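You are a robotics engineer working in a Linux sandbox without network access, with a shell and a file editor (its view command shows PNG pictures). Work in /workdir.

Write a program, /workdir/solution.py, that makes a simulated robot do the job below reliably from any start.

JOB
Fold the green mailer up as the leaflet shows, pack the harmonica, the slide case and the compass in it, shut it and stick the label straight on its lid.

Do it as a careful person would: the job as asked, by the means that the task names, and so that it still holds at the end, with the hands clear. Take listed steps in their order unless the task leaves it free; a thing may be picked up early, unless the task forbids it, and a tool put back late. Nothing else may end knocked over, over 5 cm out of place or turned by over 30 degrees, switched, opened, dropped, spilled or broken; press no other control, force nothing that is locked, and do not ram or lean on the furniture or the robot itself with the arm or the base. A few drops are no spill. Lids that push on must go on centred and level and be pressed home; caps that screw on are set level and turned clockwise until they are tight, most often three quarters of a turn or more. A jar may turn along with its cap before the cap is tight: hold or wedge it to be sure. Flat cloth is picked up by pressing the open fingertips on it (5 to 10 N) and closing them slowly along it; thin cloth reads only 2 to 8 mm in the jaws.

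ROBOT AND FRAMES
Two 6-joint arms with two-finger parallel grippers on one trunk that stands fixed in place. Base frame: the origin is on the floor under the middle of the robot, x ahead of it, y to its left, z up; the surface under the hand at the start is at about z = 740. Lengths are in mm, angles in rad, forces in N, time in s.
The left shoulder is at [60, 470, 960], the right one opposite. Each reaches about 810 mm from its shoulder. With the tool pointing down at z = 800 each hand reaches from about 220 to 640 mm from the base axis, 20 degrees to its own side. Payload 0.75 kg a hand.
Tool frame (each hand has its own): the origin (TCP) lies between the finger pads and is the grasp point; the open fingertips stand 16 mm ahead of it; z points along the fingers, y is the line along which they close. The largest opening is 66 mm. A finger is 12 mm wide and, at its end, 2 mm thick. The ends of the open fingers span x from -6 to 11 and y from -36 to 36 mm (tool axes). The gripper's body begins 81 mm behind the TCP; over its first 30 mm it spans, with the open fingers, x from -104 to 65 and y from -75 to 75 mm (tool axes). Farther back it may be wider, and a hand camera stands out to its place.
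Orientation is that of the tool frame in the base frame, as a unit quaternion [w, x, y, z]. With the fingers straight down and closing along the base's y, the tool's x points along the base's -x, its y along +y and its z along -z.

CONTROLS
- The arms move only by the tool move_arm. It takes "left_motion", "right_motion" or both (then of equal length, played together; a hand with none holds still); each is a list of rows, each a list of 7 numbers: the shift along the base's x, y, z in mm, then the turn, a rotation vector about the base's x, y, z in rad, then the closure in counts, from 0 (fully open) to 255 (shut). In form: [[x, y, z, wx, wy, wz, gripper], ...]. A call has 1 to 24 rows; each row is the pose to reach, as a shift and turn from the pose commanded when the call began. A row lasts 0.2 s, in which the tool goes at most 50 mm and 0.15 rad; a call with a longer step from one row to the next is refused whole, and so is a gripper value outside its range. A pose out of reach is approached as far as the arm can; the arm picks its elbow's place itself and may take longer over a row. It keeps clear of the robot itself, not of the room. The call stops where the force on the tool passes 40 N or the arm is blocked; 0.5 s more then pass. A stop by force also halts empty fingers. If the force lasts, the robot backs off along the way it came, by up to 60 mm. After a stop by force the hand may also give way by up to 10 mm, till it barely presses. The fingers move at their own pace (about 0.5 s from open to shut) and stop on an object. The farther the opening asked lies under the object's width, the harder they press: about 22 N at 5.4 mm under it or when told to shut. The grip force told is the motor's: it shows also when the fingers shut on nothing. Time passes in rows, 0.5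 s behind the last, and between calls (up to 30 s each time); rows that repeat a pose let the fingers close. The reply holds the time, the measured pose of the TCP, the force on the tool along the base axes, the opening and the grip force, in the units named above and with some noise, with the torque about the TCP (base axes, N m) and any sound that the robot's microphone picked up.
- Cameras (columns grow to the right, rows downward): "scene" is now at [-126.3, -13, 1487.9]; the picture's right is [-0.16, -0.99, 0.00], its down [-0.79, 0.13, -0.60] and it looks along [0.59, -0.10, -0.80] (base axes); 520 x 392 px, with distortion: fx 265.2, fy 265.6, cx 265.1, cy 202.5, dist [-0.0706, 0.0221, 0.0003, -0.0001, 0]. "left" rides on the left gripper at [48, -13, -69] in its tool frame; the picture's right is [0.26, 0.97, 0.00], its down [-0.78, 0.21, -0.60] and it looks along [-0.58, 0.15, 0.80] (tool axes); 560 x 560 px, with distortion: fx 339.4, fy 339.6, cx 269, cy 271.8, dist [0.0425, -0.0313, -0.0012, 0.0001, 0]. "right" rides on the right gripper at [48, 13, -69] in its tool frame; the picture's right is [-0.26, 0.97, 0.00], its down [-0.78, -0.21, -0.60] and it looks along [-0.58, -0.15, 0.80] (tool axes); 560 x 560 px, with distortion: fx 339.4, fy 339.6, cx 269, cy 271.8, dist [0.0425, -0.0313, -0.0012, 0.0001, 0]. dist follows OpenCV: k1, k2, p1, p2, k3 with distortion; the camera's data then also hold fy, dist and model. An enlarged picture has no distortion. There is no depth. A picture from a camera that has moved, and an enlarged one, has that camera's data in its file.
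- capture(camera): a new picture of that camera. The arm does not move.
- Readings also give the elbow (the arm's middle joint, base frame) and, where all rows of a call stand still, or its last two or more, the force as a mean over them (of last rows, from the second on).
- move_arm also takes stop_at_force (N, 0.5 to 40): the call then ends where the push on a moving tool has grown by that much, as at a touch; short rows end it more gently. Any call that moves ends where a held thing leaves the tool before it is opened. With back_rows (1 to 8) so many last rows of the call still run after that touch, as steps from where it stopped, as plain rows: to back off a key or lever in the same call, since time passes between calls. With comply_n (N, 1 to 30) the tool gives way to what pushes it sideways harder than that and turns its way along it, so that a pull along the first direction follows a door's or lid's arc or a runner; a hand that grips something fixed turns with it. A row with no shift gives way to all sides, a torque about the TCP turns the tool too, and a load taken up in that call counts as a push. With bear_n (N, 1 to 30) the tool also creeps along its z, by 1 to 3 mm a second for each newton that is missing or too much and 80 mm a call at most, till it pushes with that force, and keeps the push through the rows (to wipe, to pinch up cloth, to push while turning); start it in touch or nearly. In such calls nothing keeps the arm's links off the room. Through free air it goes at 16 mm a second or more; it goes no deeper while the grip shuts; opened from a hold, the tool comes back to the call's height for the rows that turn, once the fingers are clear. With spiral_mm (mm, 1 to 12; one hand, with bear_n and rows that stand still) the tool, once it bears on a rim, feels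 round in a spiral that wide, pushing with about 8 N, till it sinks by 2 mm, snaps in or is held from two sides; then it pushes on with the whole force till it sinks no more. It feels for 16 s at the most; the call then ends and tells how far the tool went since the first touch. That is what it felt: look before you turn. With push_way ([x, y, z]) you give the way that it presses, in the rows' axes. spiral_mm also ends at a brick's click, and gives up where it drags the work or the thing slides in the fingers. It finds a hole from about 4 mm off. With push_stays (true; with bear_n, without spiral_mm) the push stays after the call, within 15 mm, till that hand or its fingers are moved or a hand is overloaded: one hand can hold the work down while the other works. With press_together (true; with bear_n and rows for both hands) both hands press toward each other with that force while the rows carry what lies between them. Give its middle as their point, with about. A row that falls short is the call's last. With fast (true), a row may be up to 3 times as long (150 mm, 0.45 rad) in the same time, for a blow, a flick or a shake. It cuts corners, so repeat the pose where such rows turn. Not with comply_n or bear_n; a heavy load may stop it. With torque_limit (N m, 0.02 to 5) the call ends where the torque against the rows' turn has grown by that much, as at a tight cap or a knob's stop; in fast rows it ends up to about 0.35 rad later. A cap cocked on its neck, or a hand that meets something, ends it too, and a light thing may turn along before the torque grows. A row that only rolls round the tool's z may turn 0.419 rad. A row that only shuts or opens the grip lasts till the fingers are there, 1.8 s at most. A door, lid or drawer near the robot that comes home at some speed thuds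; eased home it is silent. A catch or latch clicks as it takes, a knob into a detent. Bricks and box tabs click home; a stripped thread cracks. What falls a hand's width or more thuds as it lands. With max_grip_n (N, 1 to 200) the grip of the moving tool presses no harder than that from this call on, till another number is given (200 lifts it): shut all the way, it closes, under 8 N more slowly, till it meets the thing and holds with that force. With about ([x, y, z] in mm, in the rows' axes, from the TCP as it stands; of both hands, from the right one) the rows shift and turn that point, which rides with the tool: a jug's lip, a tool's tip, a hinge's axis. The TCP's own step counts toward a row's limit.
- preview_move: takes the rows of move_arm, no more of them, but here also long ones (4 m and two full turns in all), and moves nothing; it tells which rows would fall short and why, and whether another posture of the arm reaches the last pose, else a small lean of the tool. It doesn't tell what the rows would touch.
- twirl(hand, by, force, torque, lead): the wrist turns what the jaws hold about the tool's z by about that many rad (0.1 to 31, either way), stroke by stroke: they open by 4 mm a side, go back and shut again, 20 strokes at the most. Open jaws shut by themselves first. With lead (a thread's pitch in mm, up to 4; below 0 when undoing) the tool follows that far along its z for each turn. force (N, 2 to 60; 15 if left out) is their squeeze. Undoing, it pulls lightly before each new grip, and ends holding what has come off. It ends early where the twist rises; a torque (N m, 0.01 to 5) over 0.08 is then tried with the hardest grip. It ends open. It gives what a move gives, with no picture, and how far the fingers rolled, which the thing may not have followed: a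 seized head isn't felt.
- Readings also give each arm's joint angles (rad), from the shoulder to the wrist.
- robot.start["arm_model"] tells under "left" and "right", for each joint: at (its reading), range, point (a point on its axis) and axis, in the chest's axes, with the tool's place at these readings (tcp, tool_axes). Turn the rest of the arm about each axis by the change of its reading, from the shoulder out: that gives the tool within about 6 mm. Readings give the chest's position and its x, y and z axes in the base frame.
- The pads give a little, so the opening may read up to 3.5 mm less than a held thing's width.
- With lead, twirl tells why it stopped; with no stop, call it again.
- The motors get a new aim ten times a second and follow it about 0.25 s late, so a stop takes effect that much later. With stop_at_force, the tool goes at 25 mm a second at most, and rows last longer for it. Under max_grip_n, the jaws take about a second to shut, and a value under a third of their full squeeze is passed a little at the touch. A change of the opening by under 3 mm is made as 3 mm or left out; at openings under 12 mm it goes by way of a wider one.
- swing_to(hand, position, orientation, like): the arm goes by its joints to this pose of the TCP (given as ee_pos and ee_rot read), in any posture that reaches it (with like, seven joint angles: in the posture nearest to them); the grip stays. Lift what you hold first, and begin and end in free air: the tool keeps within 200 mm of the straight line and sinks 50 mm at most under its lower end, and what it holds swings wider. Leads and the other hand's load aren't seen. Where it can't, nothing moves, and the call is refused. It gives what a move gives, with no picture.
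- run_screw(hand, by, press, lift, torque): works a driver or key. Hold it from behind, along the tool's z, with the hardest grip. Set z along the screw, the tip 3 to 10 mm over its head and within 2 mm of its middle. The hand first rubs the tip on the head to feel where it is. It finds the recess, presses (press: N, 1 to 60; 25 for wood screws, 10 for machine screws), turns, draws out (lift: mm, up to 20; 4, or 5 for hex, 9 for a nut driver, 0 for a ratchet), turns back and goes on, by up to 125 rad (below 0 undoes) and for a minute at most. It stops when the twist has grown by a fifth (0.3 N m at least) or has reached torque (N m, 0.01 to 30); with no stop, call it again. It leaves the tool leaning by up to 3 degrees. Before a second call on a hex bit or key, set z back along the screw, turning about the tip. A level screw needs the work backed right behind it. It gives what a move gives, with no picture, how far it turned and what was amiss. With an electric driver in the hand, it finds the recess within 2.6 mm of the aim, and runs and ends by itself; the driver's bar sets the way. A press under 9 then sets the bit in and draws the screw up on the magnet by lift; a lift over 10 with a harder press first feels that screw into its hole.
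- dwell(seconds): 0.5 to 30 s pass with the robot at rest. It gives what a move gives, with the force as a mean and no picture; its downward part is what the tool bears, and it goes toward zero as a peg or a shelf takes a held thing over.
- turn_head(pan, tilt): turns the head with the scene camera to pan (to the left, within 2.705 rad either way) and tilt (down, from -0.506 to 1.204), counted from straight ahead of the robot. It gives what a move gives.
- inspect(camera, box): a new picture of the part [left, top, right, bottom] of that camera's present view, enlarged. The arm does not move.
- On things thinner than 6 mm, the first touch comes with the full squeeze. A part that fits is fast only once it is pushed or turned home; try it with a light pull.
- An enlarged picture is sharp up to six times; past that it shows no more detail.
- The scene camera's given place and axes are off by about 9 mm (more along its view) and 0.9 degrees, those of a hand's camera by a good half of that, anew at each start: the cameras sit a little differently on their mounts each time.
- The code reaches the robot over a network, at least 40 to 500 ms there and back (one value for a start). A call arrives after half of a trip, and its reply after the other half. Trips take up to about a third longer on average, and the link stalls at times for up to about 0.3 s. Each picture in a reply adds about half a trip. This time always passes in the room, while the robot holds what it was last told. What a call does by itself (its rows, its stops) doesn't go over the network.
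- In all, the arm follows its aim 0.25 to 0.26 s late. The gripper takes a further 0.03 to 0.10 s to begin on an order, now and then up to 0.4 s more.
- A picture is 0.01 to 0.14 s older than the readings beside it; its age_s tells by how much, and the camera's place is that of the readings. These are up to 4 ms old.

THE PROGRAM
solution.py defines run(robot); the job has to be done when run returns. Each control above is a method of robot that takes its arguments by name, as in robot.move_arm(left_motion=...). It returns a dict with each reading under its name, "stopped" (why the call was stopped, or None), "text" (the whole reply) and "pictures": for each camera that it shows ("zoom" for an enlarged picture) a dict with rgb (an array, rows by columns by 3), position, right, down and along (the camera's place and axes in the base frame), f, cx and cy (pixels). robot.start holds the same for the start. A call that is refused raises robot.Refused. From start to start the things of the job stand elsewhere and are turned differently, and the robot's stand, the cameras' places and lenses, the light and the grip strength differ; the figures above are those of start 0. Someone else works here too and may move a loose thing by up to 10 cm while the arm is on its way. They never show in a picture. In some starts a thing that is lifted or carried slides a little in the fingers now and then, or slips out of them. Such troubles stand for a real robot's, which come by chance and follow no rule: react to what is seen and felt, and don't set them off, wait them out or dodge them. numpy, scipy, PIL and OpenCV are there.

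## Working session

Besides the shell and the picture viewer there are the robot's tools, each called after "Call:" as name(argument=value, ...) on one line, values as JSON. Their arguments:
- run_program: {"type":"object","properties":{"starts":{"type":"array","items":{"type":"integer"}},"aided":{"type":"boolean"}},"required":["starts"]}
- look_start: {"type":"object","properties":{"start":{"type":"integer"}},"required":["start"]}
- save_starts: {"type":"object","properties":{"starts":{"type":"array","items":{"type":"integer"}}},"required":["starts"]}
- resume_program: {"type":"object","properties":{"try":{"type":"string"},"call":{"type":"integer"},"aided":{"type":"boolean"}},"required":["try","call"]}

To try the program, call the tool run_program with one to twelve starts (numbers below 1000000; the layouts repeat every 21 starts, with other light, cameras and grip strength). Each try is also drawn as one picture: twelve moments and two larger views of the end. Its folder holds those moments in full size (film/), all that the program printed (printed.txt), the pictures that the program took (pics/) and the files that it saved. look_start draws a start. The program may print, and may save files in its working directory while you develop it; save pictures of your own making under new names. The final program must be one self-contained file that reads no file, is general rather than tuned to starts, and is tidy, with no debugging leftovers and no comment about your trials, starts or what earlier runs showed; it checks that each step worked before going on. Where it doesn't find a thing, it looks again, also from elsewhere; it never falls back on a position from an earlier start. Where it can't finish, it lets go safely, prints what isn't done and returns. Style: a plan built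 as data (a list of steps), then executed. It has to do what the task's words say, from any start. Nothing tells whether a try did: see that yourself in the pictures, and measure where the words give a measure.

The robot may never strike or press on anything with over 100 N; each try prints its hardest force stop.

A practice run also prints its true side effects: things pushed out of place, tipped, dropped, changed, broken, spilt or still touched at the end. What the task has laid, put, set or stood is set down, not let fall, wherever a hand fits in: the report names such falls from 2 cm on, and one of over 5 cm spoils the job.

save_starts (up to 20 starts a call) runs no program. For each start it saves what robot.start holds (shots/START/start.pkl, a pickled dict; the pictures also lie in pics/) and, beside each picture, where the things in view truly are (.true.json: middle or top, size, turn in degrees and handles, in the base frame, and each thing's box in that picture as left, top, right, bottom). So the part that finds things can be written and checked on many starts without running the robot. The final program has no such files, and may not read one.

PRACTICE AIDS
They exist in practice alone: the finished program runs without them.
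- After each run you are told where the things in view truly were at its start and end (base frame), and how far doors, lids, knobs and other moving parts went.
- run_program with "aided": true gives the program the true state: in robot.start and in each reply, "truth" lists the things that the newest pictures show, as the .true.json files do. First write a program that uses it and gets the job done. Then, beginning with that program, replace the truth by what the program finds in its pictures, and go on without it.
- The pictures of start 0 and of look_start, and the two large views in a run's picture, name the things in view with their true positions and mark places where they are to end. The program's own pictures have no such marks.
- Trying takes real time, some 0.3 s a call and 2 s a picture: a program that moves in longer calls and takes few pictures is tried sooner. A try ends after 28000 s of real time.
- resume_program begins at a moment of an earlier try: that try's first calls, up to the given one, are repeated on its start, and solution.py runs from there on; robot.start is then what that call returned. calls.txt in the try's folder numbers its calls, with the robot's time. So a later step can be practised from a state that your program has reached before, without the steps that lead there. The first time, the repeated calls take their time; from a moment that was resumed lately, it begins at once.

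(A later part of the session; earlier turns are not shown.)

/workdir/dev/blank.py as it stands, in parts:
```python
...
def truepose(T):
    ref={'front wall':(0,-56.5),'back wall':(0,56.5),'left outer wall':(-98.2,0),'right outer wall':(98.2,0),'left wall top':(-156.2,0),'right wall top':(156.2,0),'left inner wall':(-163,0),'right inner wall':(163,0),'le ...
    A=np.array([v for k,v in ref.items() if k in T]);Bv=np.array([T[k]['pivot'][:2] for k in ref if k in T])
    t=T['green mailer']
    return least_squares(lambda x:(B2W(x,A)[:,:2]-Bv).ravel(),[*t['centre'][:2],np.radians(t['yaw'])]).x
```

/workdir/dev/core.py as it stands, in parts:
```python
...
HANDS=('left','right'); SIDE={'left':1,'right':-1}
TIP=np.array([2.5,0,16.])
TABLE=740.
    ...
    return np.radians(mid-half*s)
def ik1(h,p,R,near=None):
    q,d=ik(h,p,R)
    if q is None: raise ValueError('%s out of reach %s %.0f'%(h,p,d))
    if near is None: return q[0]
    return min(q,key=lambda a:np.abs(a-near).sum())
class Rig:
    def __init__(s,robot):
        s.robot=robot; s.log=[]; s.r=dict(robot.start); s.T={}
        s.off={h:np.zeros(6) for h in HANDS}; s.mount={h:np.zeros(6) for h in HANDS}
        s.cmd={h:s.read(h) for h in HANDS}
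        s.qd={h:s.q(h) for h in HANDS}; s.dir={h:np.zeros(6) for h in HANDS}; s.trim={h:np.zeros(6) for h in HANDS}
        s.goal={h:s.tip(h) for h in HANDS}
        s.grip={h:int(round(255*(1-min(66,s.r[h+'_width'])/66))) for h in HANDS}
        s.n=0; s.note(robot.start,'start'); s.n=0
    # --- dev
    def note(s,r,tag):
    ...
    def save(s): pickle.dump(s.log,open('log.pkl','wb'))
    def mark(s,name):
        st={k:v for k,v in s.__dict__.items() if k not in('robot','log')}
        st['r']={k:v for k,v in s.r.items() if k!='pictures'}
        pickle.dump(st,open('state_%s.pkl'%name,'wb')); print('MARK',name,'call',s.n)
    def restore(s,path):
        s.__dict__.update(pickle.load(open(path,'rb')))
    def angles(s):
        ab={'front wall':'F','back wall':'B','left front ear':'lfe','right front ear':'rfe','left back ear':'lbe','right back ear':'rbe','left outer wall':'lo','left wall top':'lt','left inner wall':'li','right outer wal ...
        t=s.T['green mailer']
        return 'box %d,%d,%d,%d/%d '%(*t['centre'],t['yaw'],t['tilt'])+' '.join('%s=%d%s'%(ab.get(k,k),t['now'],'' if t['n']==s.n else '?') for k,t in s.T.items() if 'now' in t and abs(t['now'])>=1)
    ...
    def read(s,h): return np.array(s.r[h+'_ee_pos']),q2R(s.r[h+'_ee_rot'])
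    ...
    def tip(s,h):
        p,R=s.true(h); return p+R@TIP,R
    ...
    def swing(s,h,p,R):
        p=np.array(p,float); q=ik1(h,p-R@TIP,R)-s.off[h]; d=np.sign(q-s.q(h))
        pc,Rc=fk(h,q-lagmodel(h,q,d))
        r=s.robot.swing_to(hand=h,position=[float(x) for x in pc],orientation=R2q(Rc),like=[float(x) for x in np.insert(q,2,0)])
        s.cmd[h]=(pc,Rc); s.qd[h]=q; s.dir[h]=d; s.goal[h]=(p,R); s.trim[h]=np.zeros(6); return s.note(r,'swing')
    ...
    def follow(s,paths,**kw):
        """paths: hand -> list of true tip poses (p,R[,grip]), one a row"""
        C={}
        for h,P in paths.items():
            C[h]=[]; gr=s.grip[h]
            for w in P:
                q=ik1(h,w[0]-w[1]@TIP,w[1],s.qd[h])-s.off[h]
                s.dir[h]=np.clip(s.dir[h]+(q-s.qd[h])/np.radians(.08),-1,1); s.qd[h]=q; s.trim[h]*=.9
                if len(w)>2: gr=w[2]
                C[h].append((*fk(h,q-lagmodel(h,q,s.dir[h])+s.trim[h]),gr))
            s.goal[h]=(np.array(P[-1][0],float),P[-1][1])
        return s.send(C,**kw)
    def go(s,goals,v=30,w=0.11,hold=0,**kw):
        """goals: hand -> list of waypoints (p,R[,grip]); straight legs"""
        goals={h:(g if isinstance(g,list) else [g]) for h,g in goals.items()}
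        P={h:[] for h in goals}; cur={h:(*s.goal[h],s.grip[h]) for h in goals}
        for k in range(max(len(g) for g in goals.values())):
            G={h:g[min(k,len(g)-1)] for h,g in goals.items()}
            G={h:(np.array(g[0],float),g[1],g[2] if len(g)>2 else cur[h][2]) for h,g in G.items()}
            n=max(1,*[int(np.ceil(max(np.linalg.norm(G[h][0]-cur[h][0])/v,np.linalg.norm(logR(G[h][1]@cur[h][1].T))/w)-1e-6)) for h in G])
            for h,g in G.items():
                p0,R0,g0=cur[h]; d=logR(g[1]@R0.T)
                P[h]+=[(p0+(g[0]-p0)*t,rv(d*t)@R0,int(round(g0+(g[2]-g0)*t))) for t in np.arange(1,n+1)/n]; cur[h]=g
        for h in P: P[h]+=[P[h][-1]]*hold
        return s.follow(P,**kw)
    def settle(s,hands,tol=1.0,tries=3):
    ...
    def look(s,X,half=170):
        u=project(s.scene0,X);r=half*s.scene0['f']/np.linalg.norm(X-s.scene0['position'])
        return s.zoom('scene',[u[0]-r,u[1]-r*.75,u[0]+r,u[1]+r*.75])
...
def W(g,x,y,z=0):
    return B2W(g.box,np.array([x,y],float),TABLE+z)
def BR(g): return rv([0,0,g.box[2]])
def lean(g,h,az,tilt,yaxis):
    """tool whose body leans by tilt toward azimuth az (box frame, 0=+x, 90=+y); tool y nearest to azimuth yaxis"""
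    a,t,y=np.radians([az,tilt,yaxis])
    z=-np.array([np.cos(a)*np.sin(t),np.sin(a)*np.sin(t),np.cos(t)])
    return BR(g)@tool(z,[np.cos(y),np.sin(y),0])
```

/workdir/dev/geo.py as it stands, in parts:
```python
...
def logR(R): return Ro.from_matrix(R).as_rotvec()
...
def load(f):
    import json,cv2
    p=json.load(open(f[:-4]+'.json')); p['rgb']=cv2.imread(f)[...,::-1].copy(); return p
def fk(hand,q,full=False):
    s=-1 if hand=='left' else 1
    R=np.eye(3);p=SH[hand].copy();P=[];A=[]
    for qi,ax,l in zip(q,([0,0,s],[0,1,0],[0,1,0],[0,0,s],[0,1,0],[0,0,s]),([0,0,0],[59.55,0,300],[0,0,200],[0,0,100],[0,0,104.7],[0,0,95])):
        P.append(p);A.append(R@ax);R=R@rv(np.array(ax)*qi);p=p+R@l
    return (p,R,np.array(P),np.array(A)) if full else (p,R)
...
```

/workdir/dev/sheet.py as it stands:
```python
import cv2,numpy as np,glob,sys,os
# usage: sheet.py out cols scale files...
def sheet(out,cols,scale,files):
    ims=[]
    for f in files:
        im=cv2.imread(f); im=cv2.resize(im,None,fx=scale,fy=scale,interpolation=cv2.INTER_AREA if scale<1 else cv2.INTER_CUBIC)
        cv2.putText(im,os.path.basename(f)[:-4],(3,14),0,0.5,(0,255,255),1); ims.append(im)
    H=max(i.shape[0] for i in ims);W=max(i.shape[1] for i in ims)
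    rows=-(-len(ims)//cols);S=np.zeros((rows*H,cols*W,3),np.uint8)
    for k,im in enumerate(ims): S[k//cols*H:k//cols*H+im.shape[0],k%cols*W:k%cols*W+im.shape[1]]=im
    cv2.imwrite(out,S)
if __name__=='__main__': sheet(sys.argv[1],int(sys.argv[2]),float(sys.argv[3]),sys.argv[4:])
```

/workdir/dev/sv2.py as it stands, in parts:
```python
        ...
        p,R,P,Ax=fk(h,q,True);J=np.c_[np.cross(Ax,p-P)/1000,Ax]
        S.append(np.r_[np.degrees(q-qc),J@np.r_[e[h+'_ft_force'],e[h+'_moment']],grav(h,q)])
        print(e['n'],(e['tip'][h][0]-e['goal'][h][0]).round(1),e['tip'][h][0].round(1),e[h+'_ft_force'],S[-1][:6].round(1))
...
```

```bash
cd /workdir && python3 - <<'E'
s=open('dev/core.py').read()
s=s.replace("""def ik1(h,p,R,near=None):""","""KJ=np.array([100,265,227,60,210,60.])
def give(h,q,F,at=TIP):
    p,R,P,A=fk(h,q,True); return np.cross(A,p+R@at-P)@np.asarray(F,float)/1000/KJ
def ik1(h,p,R,near=None):""")
s=s.replace("""        s.n=0; s.note(robot.start""","""        s.F={h:np.zeros(3) for h in HANDS}
        s.n=0; s.note(robot.start""")
s=s.replace("""                q=ik1(h,w[0]-w[1]@TIP,w[1],s.qd[h])-s.off[h]
""","""                q=ik1(h,w[0]-w[1]@TIP,w[1],s.qd[h])-s.off[h]
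                if len(w)>3: s.F[h]=np.array(w[3],float)
                q=q+give(h,q,s.F[h])
""")
s=s.replace("cur={h:(*s.goal[h],s.grip[h]) for h in goals}","cur={h:(*s.goal[h],s.grip[h],s.F[h]) for h in goals}")
s=s.replace("G={h:(np.array(g[0],float),g[1],g[2] if len(g)>2 else cur[h][2]) for h,g in G.items()}","G={h:(np.array(g[0],float),g[1],g[2] if len(g)>2 and g[2] is not None else cur[h][2],np.array(g[3],float) if len(g)>3 else np.zeros(3)) for h,g in G.items()}")
s=s.replace("np.linalg.norm(logR(G[h][1]@cur[h][1].T))/w)-1e-6","np.linalg.norm(logR(G[h][1]@cur[h][1].T))/w,np.linalg.norm(G[h][3]-cur[h][3])/3)-1e-6")
s=s.replace("p0,R0,g0=cur[h]; d","p0,R0,g0,F0=cur[h]; d").replace("int(round(g0+(g[2]-g0)*t))) for t","int(round(g0+(g[2]-g0)*t)),F0+(g[3]-F0)*t) for t")
s+='''
def B(g,P):
    return BR(g).T@(np.asarray(P)-[g.box[0],g.box[1],TABLE])
def sync(g):
    """dev: box pose from the truth, plus the calibration's frame shift"""
    t=truepose({k:v for k,v in g.T.items() if v['n']==g.n and (k in('green mailer','front wall','back wall') or 'outer' in k)}|{'green mailer':g.T['green mailer']})
    return t
'''
open('dev/core.py','w').write(s)
E
cat > solution.py <<'E'
import sys; sys.path.insert(0,'/workdir/dev')
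from core import *
def run(robot):
    g=Rig(robot); g.restore('/workdir/runs/008_start11/state_cal.pkl')
    def rep(tag,hs=HANDS): print(tag,g.angles(),*['| %s %s f%s'%(h[0],B(g,g.tip(h)[0]),np.array(g.r[h+'_ft_force'])) for h in hs])
    try:
        R={'right':lean(g,'right',0,20,-90),'left':lean(g,'left',180,20,90)}
        X={'right':128,'left':-128}; D=[0,0,-7]
        for h in HANDS: g.swing(h,W(g,X[h],0,70),R[h])
        g.go({h:[(W(g,X[h],0,10),R[h],255)] for h in HANDS})
        g.go({h:[(W(g,X[h],0,4),R[h]),(W(g,X[h],0,4),R[h],255,D)] for h in HANDS},v=3); rep('press')
        g.box=g.box+[40,0,0]
        g.go({h:(W(g,X[h],0,4),R[h],255,D) for h in HANDS},v=8); rep('drag')
        g.go({h:[(W(g,X[h],0,4),R[h]),(W(g,X[h],0,40),R[h])] for h in HANDS},v=15); rep('up')
        g.look(W(g,0,0),260)
        g.mark('drag')
    finally: g.save()
E
```

```text
(no output)
```

Call:
resume_program(try="runs/008_start11", call=35, aided=true)

```text
start 11: the program ran to its end; ended at 73 s after 7 calls; force stops 0; side effects: none; picture: runs/013_start11/film.png
truly, at the start (base frame, mm): green mailer middle [356.0, -4.0, 741.0], turned -90.0 degrees; harmonica middle [379.0, -297.0, 757.0], turned 5.0 degrees; green mailer inside top [360.0, -4.0, 743.0], turned -90.0 degrees; slide case middle [365.0, -468.0, 756.0], turned 6.0 degrees; compass middle [402.0, -382.0, 756.0], turned -18.0 degrees; label middle [367.0, 372.0, 815.0], turned -97.0 degrees; green mailer front wall middle [271.0, -4.0, 741.0], turned to 0.0 degrees (shut 90.0, open 0.0); green mailer left front ear middle [272.0, 116.0, 741.0], turned to -0.0 degrees (shut 90.0, open 0.0); green mailer left outer wall middle [357.0, 123.0, 741.0], turned to -0.0 degrees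 (shut 90.0, open 0.0); green mailer right front ear middle [271.0, -123.0, 741.0], turned to -0.0 degrees (shut 90.0, open 0.0); green mailer back wall middle [442.0, -5.0, 741.0], turned to -0.0 degrees (shut 90.0, open 0.0); green mailer right outer wall middle [355.0, -132.0, 741.0], turned to -0.0 degrees (shut 90.0, open 0.0); green mailer left wall top middle [357.0, 156.0, 741.0], turned to 0.0 degrees (shut 90.0, open 0.0); green mailer left back ear middle [441.0, 115.0, 741.0], turned to 0.0 degrees (shut 90.0, open 0.0); green mailer right wall top middle [355.0, -164.0, 741.0], turned to 0.0 degrees (shut 90.0, open 0.0); green mailer left inner wall middle [357.0, 187.0, 741.0], turned to 0.0 degrees (shut 90.0, open 0.0)
truly, at the end (base frame, mm): green mailer middle [392.0, -4.0, 742.0], turned -91.0 degrees; harmonica middle [379.0, -297.0, 757.0], turned 5.0 degrees; green mailer inside top [396.0, -4.0, 743.0], turned -91.0 degrees; slide case middle [365.0, -468.0, 756.0], turned 6.0 degrees; compass middle [402.0, -382.0, 756.0], turned -18.0 degrees; label middle [367.0, 372.0, 815.0], turned -97.0 degrees; green mailer right outer wall middle [390.0, -132.0, 742.0], turned to 0.0 degrees (shut 90.0, open 0.0); green mailer left outer wall middle [395.0, 123.0, 742.0], turned to -0.0 degrees (shut 90.0, open 0.0); green mailer right wall top middle [389.0, -164.0, 742.0], turned to 0.1 degrees (shut 90.0, open 0.0); green mailer left wall top middle [395.0, 155.0, 742.0], turned to 0.2 degrees (shut 90.0, open 0.0); green mailer left inner wall middle [396.0, 187.0, 742.0], turned to -0.0 degrees (shut 90.0, open 0.0); green mailer right inner wall middle [389.0, -196.0, 742.0], turned to -0.0 degrees (shut 90.0, open 0.0); green mailer right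 back ear middle [474.0, -126.0, 742.0], turned to 0.0 degrees (shut 90.0, open 0.0); green mailer left back ear middle [479.0, 114.0, 742.0], turned to 0.0 degrees (shut 90.0, open 0.0); green mailer left front ear middle [310.0, 117.0, 742.0], turned to 0.0 degrees (shut 90.0, open 0.0); green mailer right front ear middle [306.0, -123.0, 742.0], turned to 0.0 degrees (shut 90.0, open 0.0)
truly, parts that move: green mailer front wall turns from 90 (shut) to 0 (open) degrees: 0 at the start, 0 to 0 on the way, 0 at the end; green mailer left front ear turns from 90 (shut) to 0 (open) degrees: -0 at the start, -0 to -0 on the way, 0 at the end; green mailer left outer wall turns from 90 (shut) to 0 (open) degrees: -0 at the start, -0 to -0 on the way, -0 at the end; green mailer right front ear turns from 90 (shut) to 0 (open) degrees: -0 at the start, -0 to -0 on the way, 0 at the end; green mailer back wall turns from 90 (shut) to 0 (open) degrees: -0 at the start, -0 to -0 on the way, -0 at the end; green mailer right outer wall turns from 90 (shut) to 0 (open) degrees: -0 at the start, -0 to -0 on the way, 0 at the end; green mailer left wall top turns from 90 (shut) to 0 (open) degrees: 0 at the start, 0 to 0.2 on the way, 0.2 at the end; green mailer left back ear turns from 90 (shut) to 0 (open) degrees: 0 at the start, 0 to 0 on the way, 0 at the end
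press box 356,-5,741,-90/0  | l [-128.6   -1.6    5.3] f[-0.3 -0.5 17.1] | r [129.2  -0.8   5. ] f[ 1.5 -0.1 13.6]
drag box 390,-4,741,-91/0  | l [-127.    -3.4    5.6] f[-8.4  5.5 14. ] | r [127.   -5.4   4.8] f[-7.9 -4.3 10.5]
up box 392,-4,742,-91/0  | l [-128.2    1.6   40.7] f[ 0.6 -1.5 -4. ] | r [128.8   0.5  39.2] f[-1.8 -1.2 -4.7]
MARK drag call 42
```

```bash
cd /workdir && python3 - <<'E'
s=open('dev/core.py').read()
s=s[:s.index('def sync(g):')]+'''def sync(g):
    """dev: box pose from the truth, plus the calibration's frame shift"""
    T={k:v for k,v in g.T.items() if v['n']==g.n and 'pivot' in v and (k in('front wall','back wall') or 'outer' in k or abs(v['pivot'][2]-741.5)<1)}
    T['green mailer']=g.T['green mailer']
    t=truepose(T) if len(T)>3 else np.r_[g.T['green mailer']['centre'][:2],np.radians(g.T['green mailer']['yaw'])]
    g.box=t+g.shift
def rep(g,tag,hs=HANDS,at=None):
    print(tag,g.angles(),*['| %s %s f%s'%(h[0],B(g,g.tip(h)[0]+(0 if at is None else g.tip(h)[1]@at)),np.array(g.r[h+'_ft_force']).round().astype(int)) for h in hs])
'''
open('dev/core.py','w').write(s)
import sys; sys.path.insert(0,'dev')
from core import *
a=pickle.load(open('runs/008_start11/state_cal.pkl','rb'))
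print(a['box']-truepose(a['T']), np.degrees((a['box']-truepose(a['T']))[2]).round(2))
b=pickle.load(open('runs/013_start11/state_drag.pkl','rb')); b['shift']=a['box']-truepose(a['T']); pickle.dump(b,open('runs/013_start11/state_drag.pkl','wb'))
a['shift']=b['shift']; pickle.dump(a,open('runs/008_start11/state_cal.pkl','wb'))
E
cat > solution.py <<'E'
import sys; sys.path.insert(0,'/workdir/dev')
from core import *
def run(robot):
    g=Rig(robot); g.restore('/workdir/runs/013_start11/state_drag.pkl'); sync(g)
    try:
        D=[0,0,-8]
        Rl=lean(g,'left',170,40,80)
        g.go({'left':[(W(g,-70,15,30),Rl),(W(g,-70,15,10),Rl)],'right':(W(g,130,0,90),g.goal['right'][1])})
        g.go({'left':[(W(g,-70,15,5),Rl),(W(g,-70,15,5),Rl,255,D)]},v=3); rep(g,'hold',['left']); sync(g)
        h='right'; R=lean(g,h,-90,10,-90); a=np.array([0,33,0.]); X=55
        def P(y,z): return (W(g,X,y,z)-R@a,R,0)
        def arc(th,r): return P(-56.5-r*np.cos(np.radians(th)),1.4+r*np.sin(np.radians(th)))
        g.go({h:[P(-122,70),P(-122,8)]}); g.settle([h]); 
        g.go({h:P(-122,1.2)},v=2.5); g.settle([h]); rep(g,'down',[h],a)
        g.go({h:P(-112,1.2)},v=2.5); rep(g,'in',[h],a); g.look(W(g,0,-50),160)
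        for th,r in ((5,56),(10,56),(20,55),(35,54),(50,52),(70,48),(90,46)):
            g.go({h:arc(th,r)},v=4); rep(g,'%d'%th,[h],a)
        g.look(W(g,0,-50),160)
        g.go({h:arc(40,60)},v=10); rep(g,'back',[h],a)
        g.robot.dwell(seconds=5); g.n+=1; g.go({h:arc(40,60)}); rep(g,'wait',[h],a)
        g.mark('f90')
    finally: g.save()
E
```

```text
[-2.4 -1.1 -0. ] -0.07
```

Call:
resume_program(try="runs/013_start11", call=42, aided=true)

```text
start 11: the program ran to its end; ended at 108 s after 21 calls; force stops 0; side effects: ml box is still touched; picture: runs/014_start11/film.png
truly, at the start (base frame, mm): green mailer middle [356.0, -4.0, 741.0], turned -90.0 degrees; harmonica middle [379.0, -297.0, 757.0], turned 5.0 degrees; green mailer inside top [360.0, -4.0, 743.0], turned -90.0 degrees; slide case middle [365.0, -468.0, 756.0], turned 6.0 degrees; compass middle [402.0, -382.0, 756.0], turned -18.0 degrees; label middle [367.0, 372.0, 815.0], turned -97.0 degrees; green mailer front wall middle [271.0, -4.0, 741.0], turned to 0.0 degrees (shut 90.0, open 0.0); green mailer left front ear middle [272.0, 116.0, 741.0], turned to -0.0 degrees (shut 90.0, open 0.0); green mailer left outer wall middle [357.0, 123.0, 741.0], turned to -0.0 degrees (shut 90.0, open 0.0); green mailer right front ear middle [271.0, -123.0, 741.0], turned to -0.0 degrees (shut 90.0, open 0.0); green mailer back wall middle [442.0, -5.0, 741.0], turned to -0.0 degrees (shut 90.0, open 0.0); green mailer right outer wall middle [355.0, -132.0, 741.0], turned to -0.0 degrees (shut 90.0, open 0.0); green mailer left wall top middle [357.0, 156.0, 741.0], turned to 0.0 degrees (shut 90.0, open 0.0); green mailer left back ear middle [441.0, 115.0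, 741.0], turned to 0.0 degrees (shut 90.0, open 0.0); green mailer right wall top middle [355.0, -164.0, 741.0], turned to 0.0 degrees (shut 90.0, open 0.0); green mailer left inner wall middle [357.0, 187.0, 741.0], turned to 0.0 degrees (shut 90.0, open 0.0)
truly, at the end (base frame, mm): green mailer middle [392.0, -4.0, 741.0], turned -91.0 degrees; harmonica middle [379.0, -297.0, 757.0], turned 5.0 degrees; green mailer inside top [396.0, -4.0, 743.0], turned -91.0 degrees; slide case middle [365.0, -468.0, 756.0], turned 6.0 degrees; compass middle [402.0, -382.0, 756.0], turned -18.0 degrees; label middle [367.0, 372.0, 815.0], turned -97.0 degrees; green mailer left outer wall middle [395.0, 123.0, 742.0], turned to 0.0 degrees (shut 90.0, open 0.0); green mailer front wall middle [307.0, -2.0, 742.0], turned to 1.4 degrees (shut 90.0, open 0.0); green mailer left back ear middle [479.0, 114.0, 742.0], turned to 0.0 degrees (shut 90.0, open 0.0); green mailer left wall top middle [395.0, 156.0, 742.0], turned to 0.2 degrees (shut 90.0, open 0.0); green mailer right front ear middle [306.0, -122.0, 742.0], turned to 0.0 degrees (shut 90.0, open 0.0); green mailer back wall middle [478.0, -6.0, 741.0], turned to 0.0 degrees (shut 90.0, open 0.0); green mailer left front ear middle [310.0, 117.0, 742.0], turned to 0.0 degrees (shut 90.0, open 0.0); green mailer left inner wall middle [396.0, 188.0, 742.0], turned to -0.0 degrees (shut 90.0, open 0.0); green mailer right outer wall middle [390.0, -131.0, 741.0], turned to -0.0 degrees (shut 90.0, open 0.0); green mailer right wall top middle [389.0, -164.0, 742.0], turned to 0.1 degrees (shut 90.0, open 0.0)
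truly, parts that move: green mailer front wall turns from 90 (shut) to 0 (open) degrees: 0 at the start, 0 to 1.4 on the way, 1.4 at the end; green mailer left front ear turns from 90 (shut) to 0 (open) degrees: -0 at the start, -0 to -0 on the way, 0 at the end; green mailer left outer wall turns from 90 (shut) to 0 (open) degrees: -0 at the start, -0 to -0 on the way, 0 at the end; green mailer right front ear turns from 90 (shut) to 0 (open) degrees: -0 at the start, -0 to -0 on the way, 0 at the end; green mailer back wall turns from 90 (shut) to 0 (open) degrees: -0 at the start, -0 to -0 on the way, 0 at the end; green mailer right outer wall turns from 90 (shut) to 0 (open) degrees: -0 at the start, -0 to -0 on the way, -0 at the end; green mailer left wall top turns from 90 (shut) to 0 (open) degrees: 0 at the start, 0 to 0.2 on the way, 0.2 at the end; green mailer left back ear turns from 90 (shut) to 0 (open) degrees: 0 at the start, 0 to 0 on the way, 0 at the end
hold box 393,-5,741,-91/0  | l [-68.7  15.4   7.6] f[ 6 -6 13]
down box 393,-4,741,-91/0  | r [  54.3 -121.4    0.9] f[0 2 9]
in box 392,-4,741,-91/0  | r [  54.7 -115.7    0.8] f[-7 -7  4]
5 box 393,-4,741,-91/0 F=1 | r [  54.7 -114.6    4.8] f[ 0  2 -4]
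10 box 393,-4,741,-91/0 F=1 | r [  54.  -111.3   11.6] f[ 0  2 -4]
20 box 392,-4,741,-91/0 F=1 | r [  55.8 -109.    19.1] f[-1 -2 -4]
35 box 392,-4,741,-91/0 F=1 | r [  54.5 -100.9   31. ] f[-1 -1 -4]
50 box 392,-4,741,-91/0 F=1 | r [ 53.2 -89.9  40.9] f[-2 -2 -4]
70 box 392,-4,741,-91/0 F=1 | r [ 54.7 -73.9  45.4] f[-4 -7  1]
90 box 392,-4,741,-91/0 F=1 | r [ 52.2 -57.2  45.8] f[-4 -7  1]
back box 392,-4,741,-91/0 F=1 | r [  54.8 -102.    39.7] f[ 5  7 -1]
wait box 392,-4,741,-91/0 F=1 | r [  55.1 -103.1   41.2] f[ 2  2 -3]
MARK f90 call 63
```

```bash
cd /workdir && cat > solution.py <<'E'
import sys; sys.path.insert(0,'/workdir/dev')
from core import *
def run(robot):
    g=Rig(robot); g.restore('/workdir/runs/013_start11/state_drag.pkl'); sync(g)
    def rp(tag): print(tag,g.T['front wall']['now'],g.T['green mailer']['centre'],B(g,g.tip(h)[0]+g.tip(h)[1]@a))
    try:
        D=[0,0,-14]
        Rl=lean(g,'left',170,40,80)
        g.go({'left':[(W(g,-70,15,30),Rl),(W(g,-70,15,10),Rl)],'right':(W(g,130,0,90),g.goal['right'][1])})
        g.go({'left':[(W(g,-70,15,7),Rl),(W(g,-70,15,7),Rl,255,D)]},v=3); rep(g,'hold',['left']); sync(g)
        h='right'; R=lean(g,h,-90,10,-90); a=np.array([0,33,0.]); X=30
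        def P(y,z,F=(0,0,0)): return (W(g,X,y,z)-R@a,R,0,BR(g)@F)
        def arc(th,r,f=0): 
            t=np.radians(th); return P(-56.5-r*np.cos(t),1.4+r*np.sin(t),(0,f*np.cos(t),-f*np.sin(t)))
        g.go({h:[P(-120,70),P(-120,8)]}); g.settle([h]); 
        g.go({h:P(-120,1.0)},v=2.5); g.settle([h]); rp('down')
        g.go({h:[P(-115.5,1.0),P(-115.5,1.0,(0,8,0))]},v=2.5); rp('in'); g.look(W(g,0,-50),160)
        for th,r,f in ((2,59,8),(4,59,8),(7,59,8),(10,59,8),(20,59,6),(30,59,2)):
            g.go({h:arc(th,r,f)},v=1.5); rp('%d'%th)
        g.look(W(g,0,-50),160); g.mark('f30')
    finally: g.save()
E
```

```text
(no output)
```

Call:
resume_program(try="runs/013_start11", call=42, aided=true)

```text
start 11: the program ran to its end; ended at 101 s after 19 calls; force stops 0; side effects: ml box is still touched; picture: runs/015_start11/film.png
truly, at the start (base frame, mm): green mailer middle [356.0, -4.0, 741.0], turned -90.0 degrees; harmonica middle [379.0, -297.0, 757.0], turned 5.0 degrees; green mailer inside top [360.0, -4.0, 743.0], turned -90.0 degrees; slide case middle [365.0, -468.0, 756.0], turned 6.0 degrees; compass middle [402.0, -382.0, 756.0], turned -18.0 degrees; label middle [367.0, 372.0, 815.0], turned -97.0 degrees; green mailer front wall middle [271.0, -4.0, 741.0], turned to 0.0 degrees (shut 90.0, open 0.0); green mailer left front ear middle [272.0, 116.0, 741.0], turned to -0.0 degrees (shut 90.0, open 0.0); green mailer left outer wall middle [357.0, 123.0, 741.0], turned to -0.0 degrees (shut 90.0, open 0.0); green mailer right front ear middle [271.0, -123.0, 741.0], turned to -0.0 degrees (shut 90.0, open 0.0); green mailer back wall middle [442.0, -5.0, 741.0], turned to -0.0 degrees (shut 90.0, open 0.0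); green mailer right outer wall middle [355.0, -132.0, 741.0], turned to -0.0 degrees (shut 90.0, open 0.0); green mailer left wall top middle [357.0, 156.0, 741.0], turned to 0.0 degrees (shut 90.0, open 0.0); green mailer left back ear middle [441.0, 115.0, 741.0], turned to 0.0 degrees (shut 90.0, open 0.0); green mailer right wall top middle [355.0, -164.0, 741.0], turned to 0.0 degrees (shut 90.0, open 0.0); green mailer left inner wall middle [357.0, 187.0, 741.0], turned to 0.0 degrees (shut 90.0, open 0.0)
truly, at the end (base frame, mm): green mailer middle [400.0, -3.0, 741.0], turned -87.0 degrees; harmonica middle [379.0, -297.0, 757.0], turned 5.0 degrees; slide case middle [365.0, -468.0, 756.0], turned 6.0 degrees; compass middle [402.0, -382.0, 756.0], turned -18.0 degrees; label middle [367.0, 372.0, 815.0], turned -97.0 degrees; green mailer left outer wall middle [392.0, 124.0, 742.0], turned to 0.0 degrees (shut 90.0, open 0.0); green mailer front wall middle [315.0, -8.0, 742.0], turned to 0.0 degrees (shut 90.0, open 0.0); green mailer left back ear middle [477.0, 121.0, 742.0], turned to 0.0 degrees (shut 90.0, open 0.0); green mailer left wall top middle [390.0, 156.0, 742.0], turned to 0.2 degrees (shut 90.0, open 0.0); green mailer back wall middle [485.0, 2.0, 742.0], turned to 0.0 degrees (shut 90.0, open 0.0); green mailer left front ear middle [309.0, 111.0, 742.0], turned to 0.0 degrees (shut 90.0, open 0.0); green mailer right front ear middle [323.0, -128.0, 742.0], turned to 0.0 degrees (shut 90.0, open 0.0); green mailer left inner wall middle [388.0, 188.0, 742.0], turned to -0.0 degrees (shut 90.0, open 0.0); green mailer right outer wall middle [407.0, -130.0, 742.0], turned to 0.0 degrees (shut 90.0, open 0.0); green mailer left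 lid wing middle [563.0, 115.0, 742.0], turned to 0.0 degrees (shut 90.0, open 0.0); green mailer right wall top middle [409.0, -163.0, 742.0], turned to 0.1 degrees (shut 90.0, open 0.0)
truly, parts that move: green mailer front wall turns from 90 (shut) to 0 (open) degrees: 0 at the start, 0 to 0 on the way, 0 at the end; green mailer left front ear turns from 90 (shut) to 0 (open) degrees: -0 at the start, -0 to -0 on the way, 0 at the end; green mailer left outer wall turns from 90 (shut) to 0 (open) degrees: -0 at the start, -0 to -0 on the way, 0 at the end; green mailer right front ear turns from 90 (shut) to 0 (open) degrees: -0 at the start, -0 to -0 on the way, 0 at the end; green mailer back wall turns from 90 (shut) to 0 (open) degrees: -0 at the start, -0 to -0 on the way, 0 at the end; green mailer right outer wall turns from 90 (shut) to 0 (open) degrees: -0 at the start, -0 to 0.1 on the way, 0 at the end; green mailer left wall top turns from 90 (shut) to 0 (open) degrees: 0 at the start, 0 to 0.2 on the way, 0.2 at the end; green mailer left back ear turns from 90 (shut) to 0 (open) degrees: 0 at the start, 0 to 0 on the way, 0 at the end
hold box 392,-4,741,-91/0  | l [-69.9  14.3   7.4] f[ 4 -6 17]
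down 0.0 [392.0, -4.0, 741.0] [  30.3 -118.7    1.1]
in 0.0 [400.0, -3.0, 741.0] [  31.5 -104.6    2.4]
2 0.0 [400.0, -3.0, 741.0] [  32.3 -104.2    3. ]
4 -0.0 [400.0, -3.0, 741.0] [ 34.6 -96.6   6.2]
7 0.0 [400.0, -3.0, 741.0] [ 34.1 -95.7   9.8]
10 0.0 [400.0, -3.0, 741.0] [ 34.4 -95.4  12.8]
20 0.0 [400.0, -3.0, 741.0] [ 34.5 -98.   21.1]
30 0.0 [400.0, -3.0, 741.0] [  31.  -103.8   30. ]
MARK f30 call 61
```

```bash
cd /workdir && cat > solution.py <<'E'
import sys; sys.path.insert(0,'/workdir/dev')
from core import *
def run(robot):
    g=Rig(robot); g.restore('/workdir/runs/013_start11/state_drag.pkl'); sync(g)
    def rp(tag):
        p,R=g.tip(h); w=g.r[h+'_width']/2
        print(tag,g.T['front wall']['now'],g.T['green mailer']['centre'],g.T['green mailer']['yaw'],'w',2*w,g.r[h+'_grasp_force'],B(g,p+R@[0,w,0])[1:],B(g,p-R@[0,w,0])[1:])
    try:
        g.go({'left':(W(g,-200,0,120),g.goal['left'][1]),'right':(W(g,130,0,90),g.goal['right'][1])})
        h='right'; X=30
        def P(y,z,tilt,w,grip=None,F=0):
            R=lean(g,h,90,tilt,-90); return (W(g,X,y,z)+R@[0,w/2,0],R,grip if grip is not None else int(255*(1-w/66)),[0,0,-F])
        g.go({h:[P(-52,50,-2,66),P(-52,9,-2,66)]}); g.settle([h]); rp('hover')
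        g.go({h:[P(-52,4,-2,66),P(-52,4,-2,66,0,10)]},v=2.5); rp('down')
        g.go({h:P(-52,4,-2,63,45,10)},hold=4,max_grip_n=6); rp('nip'); g.look(W(g,0,-50),160)
        for t in (2,6,12,20):
            g.go({h:P(-52,4,t,63,45,10)},w=.03); rp('t%d'%t)
        g.look(W(g,0,-50),160); g.mark('f30')
        g.go({h:P(-52,4,20,66,0,10)},hold=2); rp('open')
    finally: g.save()
E
```

```text
(no output)
```

Call:
resume_program(try="runs/013_start11", call=42, aided=true)

```text
start 11: the program ran to its end; ended at 94 s after 14 calls; force stops 0; side effects: ml box is still touched; picture: runs/016_start11/film.png
truly, at the start (base frame, mm): green mailer middle [356.0, -4.0, 741.0], turned -90.0 degrees; harmonica middle [379.0, -297.0, 757.0], turned 5.0 degrees; green mailer inside top [360.0, -4.0, 743.0], turned -90.0 degrees; slide case middle [365.0, -468.0, 756.0], turned 6.0 degrees; compass middle [402.0, -382.0, 756.0], turned -18.0 degrees; label middle [367.0, 372.0, 815.0], turned -97.0 degrees; green mailer front wall middle [271.0, -4.0, 741.0], turned to 0.0 degrees (shut 90.0, open 0.0); green mailer left front ear middle [272.0, 116.0, 741.0], turned to -0.0 degrees (shut 90.0, open 0.0); green mailer left outer wall middle [357.0, 123.0, 741.0], turned to -0.0 degrees (shut 90.0, open 0.0); green mailer right front ear middle [271.0, -123.0, 741.0], turned to -0.0 degrees (shut 90.0, open 0.0); green mailer back wall middle [442.0, -5.0, 741.0], turned to -0.0 degrees (shut 90.0, open 0.0); green mailer right outer wall middle [355.0, -132.0, 741.0], turned to -0.0 degrees (shut 90.0, open 0.0); green mailer left wall top middle [357.0, 156.0, 741.0], turned to 0.0 degrees (shut 90.0, open 0.0); green mailer left back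 ear middle [441.0, 115.0, 741.0], turned to 0.0 degrees (shut 90.0, open 0.0); green mailer right wall top middle [355.0, -164.0, 741.0], turned to 0.0 degrees (shut 90.0, open 0.0); green mailer left inner wall middle [357.0, 187.0, 741.0], turned to 0.0 degrees (shut 90.0, open 0.0)
truly, at the end (base frame, mm): green mailer middle [393.0, -4.0, 742.0], turned -91.0 degrees; harmonica middle [379.0, -297.0, 757.0], turned 5.0 degrees; green mailer inside top [397.0, -4.0, 743.0], turned -91.0 degrees; slide case middle [365.0, -468.0, 756.0], turned 6.0 degrees; compass middle [402.0, -382.0, 756.0], turned -18.0 degrees; label middle [367.0, 372.0, 815.0], turned -97.0 degrees; green mailer front wall middle [308.0, -2.0, 742.0], turned to 0.1 degrees (shut 90.0, open 0.0); green mailer right front ear middle [307.0, -122.0, 742.0], turned to 0.0 degrees (shut 90.0, open 0.0); green mailer right outer wall middle [391.0, -131.0, 742.0], turned to 0.0 degrees (shut 90.0, open 0.0); green mailer left inner wall middle [397.0, 188.0, 742.0], turned to -0.0 degrees (shut 90.0, open 0.0); green mailer left wall top middle [396.0, 156.0, 742.0], turned to 0.2 degrees (shut 90.0, open 0.0); green mailer left front ear middle [311.0, 118.0, 742.0], turned to 0.0 degrees (shut 90.0, open 0.0); green mailer left outer wall middle [396.0, 124.0, 742.0], turned to 0.0 degrees (shut 90.0, open 0.0); green mailer right wall top middle [390.0, -164.0, 742.0], turned to 0.1 degrees (shut 90.0, open 0.0); green mailer back wall middle [479.0, -5.0, 742.0], turned to -0.0 degrees (shut 90.0, open 0.0); green mailer left back ear middle [480.0, 114.0, 742.0], turned to 0.0 degrees (shut 90.0, open 0.0)
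truly, parts that move: green mailer front wall turns from 90 (shut) to 0 (open) degrees: 0 at the start, 0 to 14.7 on the way, 0.1 at the end; green mailer left front ear turns from 90 (shut) to 0 (open) degrees: -0 at the start, -0 to -0 on the way, 0 at the end; green mailer left outer wall turns from 90 (shut) to 0 (open) degrees: -0 at the start, -0 to -0 on the way, 0 at the end; green mailer right front ear turns from 90 (shut) to 0 (open) degrees: -0 at the start, -0 to -0 on the way, 0 at the end; green mailer back wall turns from 90 (shut) to 0 (open) degrees: -0 at the start, -0 to -0 on the way, -0 at the end; green mailer right outer wall turns from 90 (shut) to 0 (open) degrees: -0 at the start, -0 to -0 on the way, 0 at the end; green mailer left wall top turns from 90 (shut) to 0 (open) degrees: 0 at the start, 0 to 0.2 on the way, 0.2 at the end; green mailer left back ear turns from 90 (shut) to 0 (open) degrees: 0 at the start, 0 to 0 on the way, 0 at the end
hover 0.0 [392.0, -4.0, 742.0] -91.0 w 65.6 0.0 [-118.4    6.8] [-52.9   9.1]
down 0.0 [392.0, -4.0, 742.0] -91.0 w 65.3 0.1 [-118.8    0.8] [-53.5   3.4]
nip 0.2 [392.0, -4.0, 742.0] -91.0 w 59.9 6.2 [-113.9    1.2] [-54.    3.5]
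t2 4.3 [392.0, -4.0, 741.0] -91.0 w 59.7 6.5 [-113.7    5.3] [-54.1   3.5]
t6 8.3 [392.0, -4.0, 741.0] -91.0 w 59.7 6.3 [-113.1    9.5] [-53.7   3.6]
t12 14.7 [392.0, -4.0, 741.0] -91.0 w 59.4 6.0 [-112.2   15.7] [-54.    3.6]
t20 0.0 [392.0, -4.0, 742.0] -91.0 w 53.2 0.1 [-104.6   21.7] [-54.5   4. ]
MARK f30 call 55
open 0.1 [393.0, -4.0, 742.0] -91.0 w 65.3 0.0 [-114.1   26.2] [-52.7   4. ]
```

```bash
cd /workdir && cat > solution.py <<'E'
import sys; sys.path.insert(0,'/workdir/dev')
from core import *
def run(robot):
    g=Rig(robot); g.restore('/workdir/runs/013_start11/state_drag.pkl'); sync(g)
    def rp(tag):
        p,R=g.tip(h); w=g.r[h+'_width']/2
        print(tag,g.T['front wall']['now'],g.T['green mailer']['centre'][:2],g.T['green mailer']['tilt'],'w',2*w,g.r[h+'_grasp_force'],B(g,p+R@[0,w,0])[1:],B(g,p-R@[0,w,0])[1:],g.r[h+'_moment'][1])
    try:
        g.go({'left':(W(g,-200,0,120),g.goal['left'][1]),'right':(W(g,130,0,90),g.goal['right'][1])})
        h='right'; X=30
        def P(y,z,tilt,w,grip=None,F=0):
            R=lean(g,h,90,tilt,-90); return (W(g,X,y,z)+R@[0,w/2,0],R,grip if grip is not None else int(255*(1-w/66)),[0,0,-F])
        for top in (25,45):
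            g.go({h:[P(-52,50,-2.5,66),P(-52,9,-2.5,66)]}); g.settle([h])
            g.go({h:[P(-52,4,-2.5,66),P(-52,4,-2.5,66,0,18)]},v=2.5); rp('down')
            g.go({h:P(-52,4,-2.5,63,55,18)},hold=4,max_grip_n=13); rp('nip')
            for t in range(10,top+1,5):
                g.go({h:P(-52,4,t,63,55,18)},w=.04); rp('t%d'%t)
            g.look(W(g,0,-50),160)
            g.go({h:P(-52,4,t,63,0,18)},hold=2); rp('open')
            g.go({h:[P(-52,4,t,66,0),P(-52,60,t,66,0)]}); rp('off'); sync(g)
    finally: g.save()
E
```

```text
(no output)
```

Call:
resume_program(try="runs/013_start11", call=42, aided=true)

```text
start 11: the program crashed; ended at 95 s after 13 calls; force stops 0; side effects: ml box is still touched; picture: runs/017_start11/film.png
truly, at the start (base frame, mm): green mailer middle [356.0, -4.0, 741.0], turned -90.0 degrees; harmonica middle [379.0, -297.0, 757.0], turned 5.0 degrees; green mailer inside top [360.0, -4.0, 743.0], turned -90.0 degrees; slide case middle [365.0, -468.0, 756.0], turned 6.0 degrees; compass middle [402.0, -382.0, 756.0], turned -18.0 degrees; label middle [367.0, 372.0, 815.0], turned -97.0 degrees; green mailer front wall middle [271.0, -4.0, 741.0], turned to 0.0 degrees (shut 90.0, open 0.0); green mailer left front ear middle [272.0, 116.0, 741.0], turned to -0.0 degrees (shut 90.0, open 0.0); green mailer left outer wall middle [357.0, 123.0, 741.0], turned to -0.0 degrees (shut 90.0, open 0.0); green mailer right front ear middle [271.0, -123.0, 741.0], turned to -0.0 degrees (shut 90.0, open 0.0); green mailer back wall middle [442.0, -5.0, 741.0], turned to -0.0 degrees (shut 90.0, open 0.0); green mailer right outer wall middle [355.0, -132.0, 741.0], turned to -0.0 degrees (shut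 90.0, open 0.0); green mailer left wall top middle [357.0, 156.0, 741.0], turned to 0.0 degrees (shut 90.0, open 0.0); green mailer left back ear middle [441.0, 115.0, 741.0], turned to 0.0 degrees (shut 90.0, open 0.0); green mailer right wall top middle [355.0, -164.0, 741.0], turned to 0.0 degrees (shut 90.0, open 0.0); green mailer left inner wall middle [357.0, 187.0, 741.0], turned to 0.0 degrees (shut 90.0, open 0.0)
truly, at the end (base frame, mm): green mailer middle [393.0, -3.0, 742.0], turned -91.0 degrees; harmonica middle [379.0, -297.0, 757.0], turned 5.0 degrees; green mailer inside top [397.0, -3.0, 743.0], turned -91.0 degrees; slide case middle [365.0, -468.0, 756.0], turned 6.0 degrees; compass middle [402.0, -382.0, 756.0], turned -18.0 degrees; label middle [367.0, 372.0, 815.0], turned -97.0 degrees; green mailer front wall middle [308.0, -2.0, 746.0], turned to 8.6 degrees (shut 90.0, open 0.0); green mailer right front ear middle [307.0, -122.0, 746.0], turned to 0.0 degrees (shut 90.0, open 0.0); green mailer right outer wall middle [391.0, -131.0, 742.0], turned to 0.0 degrees (shut 90.0, open 0.0); green mailer left inner wall middle [396.0, 188.0, 742.0], turned to -0.0 degrees (shut 90.0, open 0.0); green mailer left wall top middle [395.0, 157.0, 742.0], turned to 0.2 degrees (shut 90.0, open 0.0); green mailer left front ear middle [311.0, 118.0, 746.0], turned to 0.0 degrees (shut 90.0, open 0.0); green mailer left outer wall middle [395.0, 124.0, 742.0], turned to 0.1 degrees (shut 90.0, open 0.0); green mailer right wall top middle [390.0, -163.0, 742.0], turned to 0.1 degrees (shut 90.0, open 0.0); green mailer back wall middle [478.0, -5.0, 742.0], turned to -0.0 degrees (shut 90.0, open 0.0); green mailer left back ear middle [479.0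, 115.0, 742.0], turned to 0.0 degrees (shut 90.0, open 0.0)
truly, parts that move: green mailer front wall turns from 90 (shut) to 0 (open) degrees: 0 at the start, 0 to 27.2 on the way, 8.6 at the end; green mailer left front ear turns from 90 (shut) to 0 (open) degrees: -0 at the start, -0 to -0 on the way, 0 at the end; green mailer left outer wall turns from 90 (shut) to 0 (open) degrees: -0 at the start, -0 to 0.1 on the way, 0.1 at the end; green mailer right front ear turns from 90 (shut) to 0 (open) degrees: -0 at the start, -0 to -0 on the way, 0 at the end; green mailer back wall turns from 90 (shut) to 0 (open) degrees: -0 at the start, -0 to -0 on the way, -0 at the end; green mailer right outer wall turns from 90 (shut) to 0 (open) degrees: -0 at the start, -0 to -0 on the way, 0 at the end; green mailer left wall top turns from 90 (shut) to 0 (open) degrees: 0 at the start, 0 to 0.2 on the way, 0.2 at the end; green mailer left back ear turns from 90 (shut) to 0 (open) degrees: 0 at the start, 0 to 0 on the way, 0 at the end
down 0.0 [392.0, -4.0] 0 w 65.6 0.0 [-119.     0.6] [-53.4   3.3] 0.12
nip 0.1 [390.0, -4.0] 0 w 59.7 11.7 [-115.7    0.8] [-56.    3.4] -0.63
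t10 13.0 [390.0, -4.0] 0 w 59.1 11.9 [-114.2   13.6] [-56.    3.6] -0.83
t15 18.3 [390.0, -4.0] 0 w 59.1 11.2 [-113.3   18.9] [-56.2   3.6] -0.85
t20 22.9 [390.0, -4.0] 0 w 57.5 12.1 [-111.2   23.1] [-57.1   3.6] -0.77
t25 27.1 [390.0, -4.0] 0 w 54.8 11.9 [-109.5   27.1] [-59.7   4.1] -0.73
  [55] right hand out of reach, approached as far as the arm can: row 1 (row 1: the arm can't take that pose from this posture; short by 0.0 mm and 0.052 rad)
Traceback (most recent call last):
  File "solution.py", line 20, in run
    g.go({h:P(-52,4,t,63,0,18)},hold=2); rp('open')
    ~~~~^^^^^^^^^^^^^^^^^^^^^^^^^^^^^^^
  File "/workdir/dev/core.py", line 115, in go
    return s.follow(P,**kw)
           ~~~~~~~~^^^^^^^^
  File "/workdir/dev/core.py", line 102, in follow
    return s.send(C,**kw)
           ~~~~~~^^^^^^^^
  File "/workdir/dev/core.py", line 87, in send
    if short: raise RuntimeError('short')
              ^^^^^^^^^^^^^^^^^^^^^^^^^^^
RuntimeError: short
```

```bash
cd /workdir && python3 - <<'E'
import sys; sys.path.insert(0,'dev')
from core import *
L=pickle.load(open('runs/017_start11/log.pkl','rb'))
for e in L[-7:]:
    print(e['n'],e['tag'],np.degrees(e['right_joint angles']),np.degrees(ik1('right',*e['cmd']['right'])),e['right_ft_force'],e['right_moment'])
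print(L[-1]['text'])
E
tail -5 runs/017_start11/calls.txt | cut -c1-300; python3 dev/sheet.py pics/a.png 2 1 runs/017_start11/pics/*zoom.png runs/016_start11/pics/*zoom.png; ls runs/017_start11/pics runs/017_start11/film
```

```text
49 move [ 61.5  44.7   0.   80.4  -1.4  53.7 -26.8] [ 61.2  46.5  80.4  -1.1  53.6 -27. ] [-6.8, -7.1, 22.3] [-0.08, -0.63, -0.05]
50 move [ 56.9  48.2   0.   72.5  10.6  64.6 -37.4] [ 56.5  50.2  72.1  10.6  64.9 -37.7] [-7.1, -5.4, 18.5] [-0.01, -0.83, -0.1]
51 move [ 55.2  50.4   0.   68.4  14.5  70.  -40.4] [ 54.8  52.3  68.1  14.3  70.  -40.5] [-6.8, -7.8, 21.0] [-0.04, -0.85, -0.07]
52 move [ 53.6  53.    0.   63.9  17.8  75.6 -42.5] [ 53.1  54.8  63.7  17.5  75.3 -42.7] [-9.4, -8.8, 20.3] [-0.01, -0.77, -0.09]
53 move [ 52.2  55.7   0.   59.5  21.   80.9 -44. ] [ 51.6  57.6  58.9  20.6  80.9 -44.2] [-9.3, -9.1, 21.3] [-0.01, -0.73, -0.03]
54 zoom scene [ 52.2  55.7   0.   59.5  21.   80.9 -44. ] [ 51.6  57.6  58.9  20.6  80.9 -44.2] [-9.3, -9.1, 21.3] [-0.01, -0.73, -0.03]
55 move [ 52.3  55.5   0.   59.5  21.4  80.8 -43.9] [ 51.6  57.6  58.9  20.6  80.9 -44.2] [-3.4, -2.1, 4.0] [0.1, -0.19, -0.05]
time: 95.0
left_ee_pos: [391.4, 199.0, 874.5]
left_ee_rot: [0.118, 0.702, 0.692, -0.12]
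left_ft_force: [2.5, -1.0, -1.4]
left_mean force: [2.35, -1.84, -1.79]
left_moment: [-0.05, -0.01, 0.01]
left_width: 0.0
left_grasp_force: 18.7
left_joint angles: [0.552, 0.286, 0.0, 1.878, 0.393, 0.84, -1.278]
left_elbow: [180.9, 395.8, 1231.0]
right_ee_pos: [311.6, -26.8, 774.4]
right_ee_rot: [-0.147, -0.688, 0.691, 0.168]
right_ft_force: [-3.4, -2.1, 4.0]
right_mean force: [-0.91, -0.19, 4.27]
right_moment: [0.1, -0.19, -0.05]
right_width: 65.1
right_grasp_force: 0.1
right_joint angles: [0.913, 0.969, 0.0, 1.038, 0.374, 1.41, -0.766]
right_elbow: [232.0, -248.2, 1081.0]
right hand out of reach, approached as far as the arm can: row 1 (row 1: the arm can't take that pose from this posture; short by 0.0 mm and 0.052 rad)
right joints allow a turn about the tool's z of: [3.84, -2.269]
chest position: [-0.1, 0.1, 959.9]
chest axes: [[1.0, 0.0, 0.0001], [0.0, 1.0, 0.0], [-0.0001, 0.0, 1.0]]
head pan, tilt: [-0.002, 0.949]
51 88.9 s move_arm
52 91.0 s move_arm
53 92.4 s move_arm
54 92.8 s inspect
55 95.0 s move_arm
runs/017_start11/film:
00_73s.png
01_73s.png
02_78s.png
03_78s.png
04_78s.png
05_85s.png
06_85s.png
07_91s.png
08_91s.png
09_91s.png
10_95s.png
11_95s.png

runs/017_start11/pics:
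057_zoom.json
057_zoom.png
072_zoom.json
072_zoom.png
```

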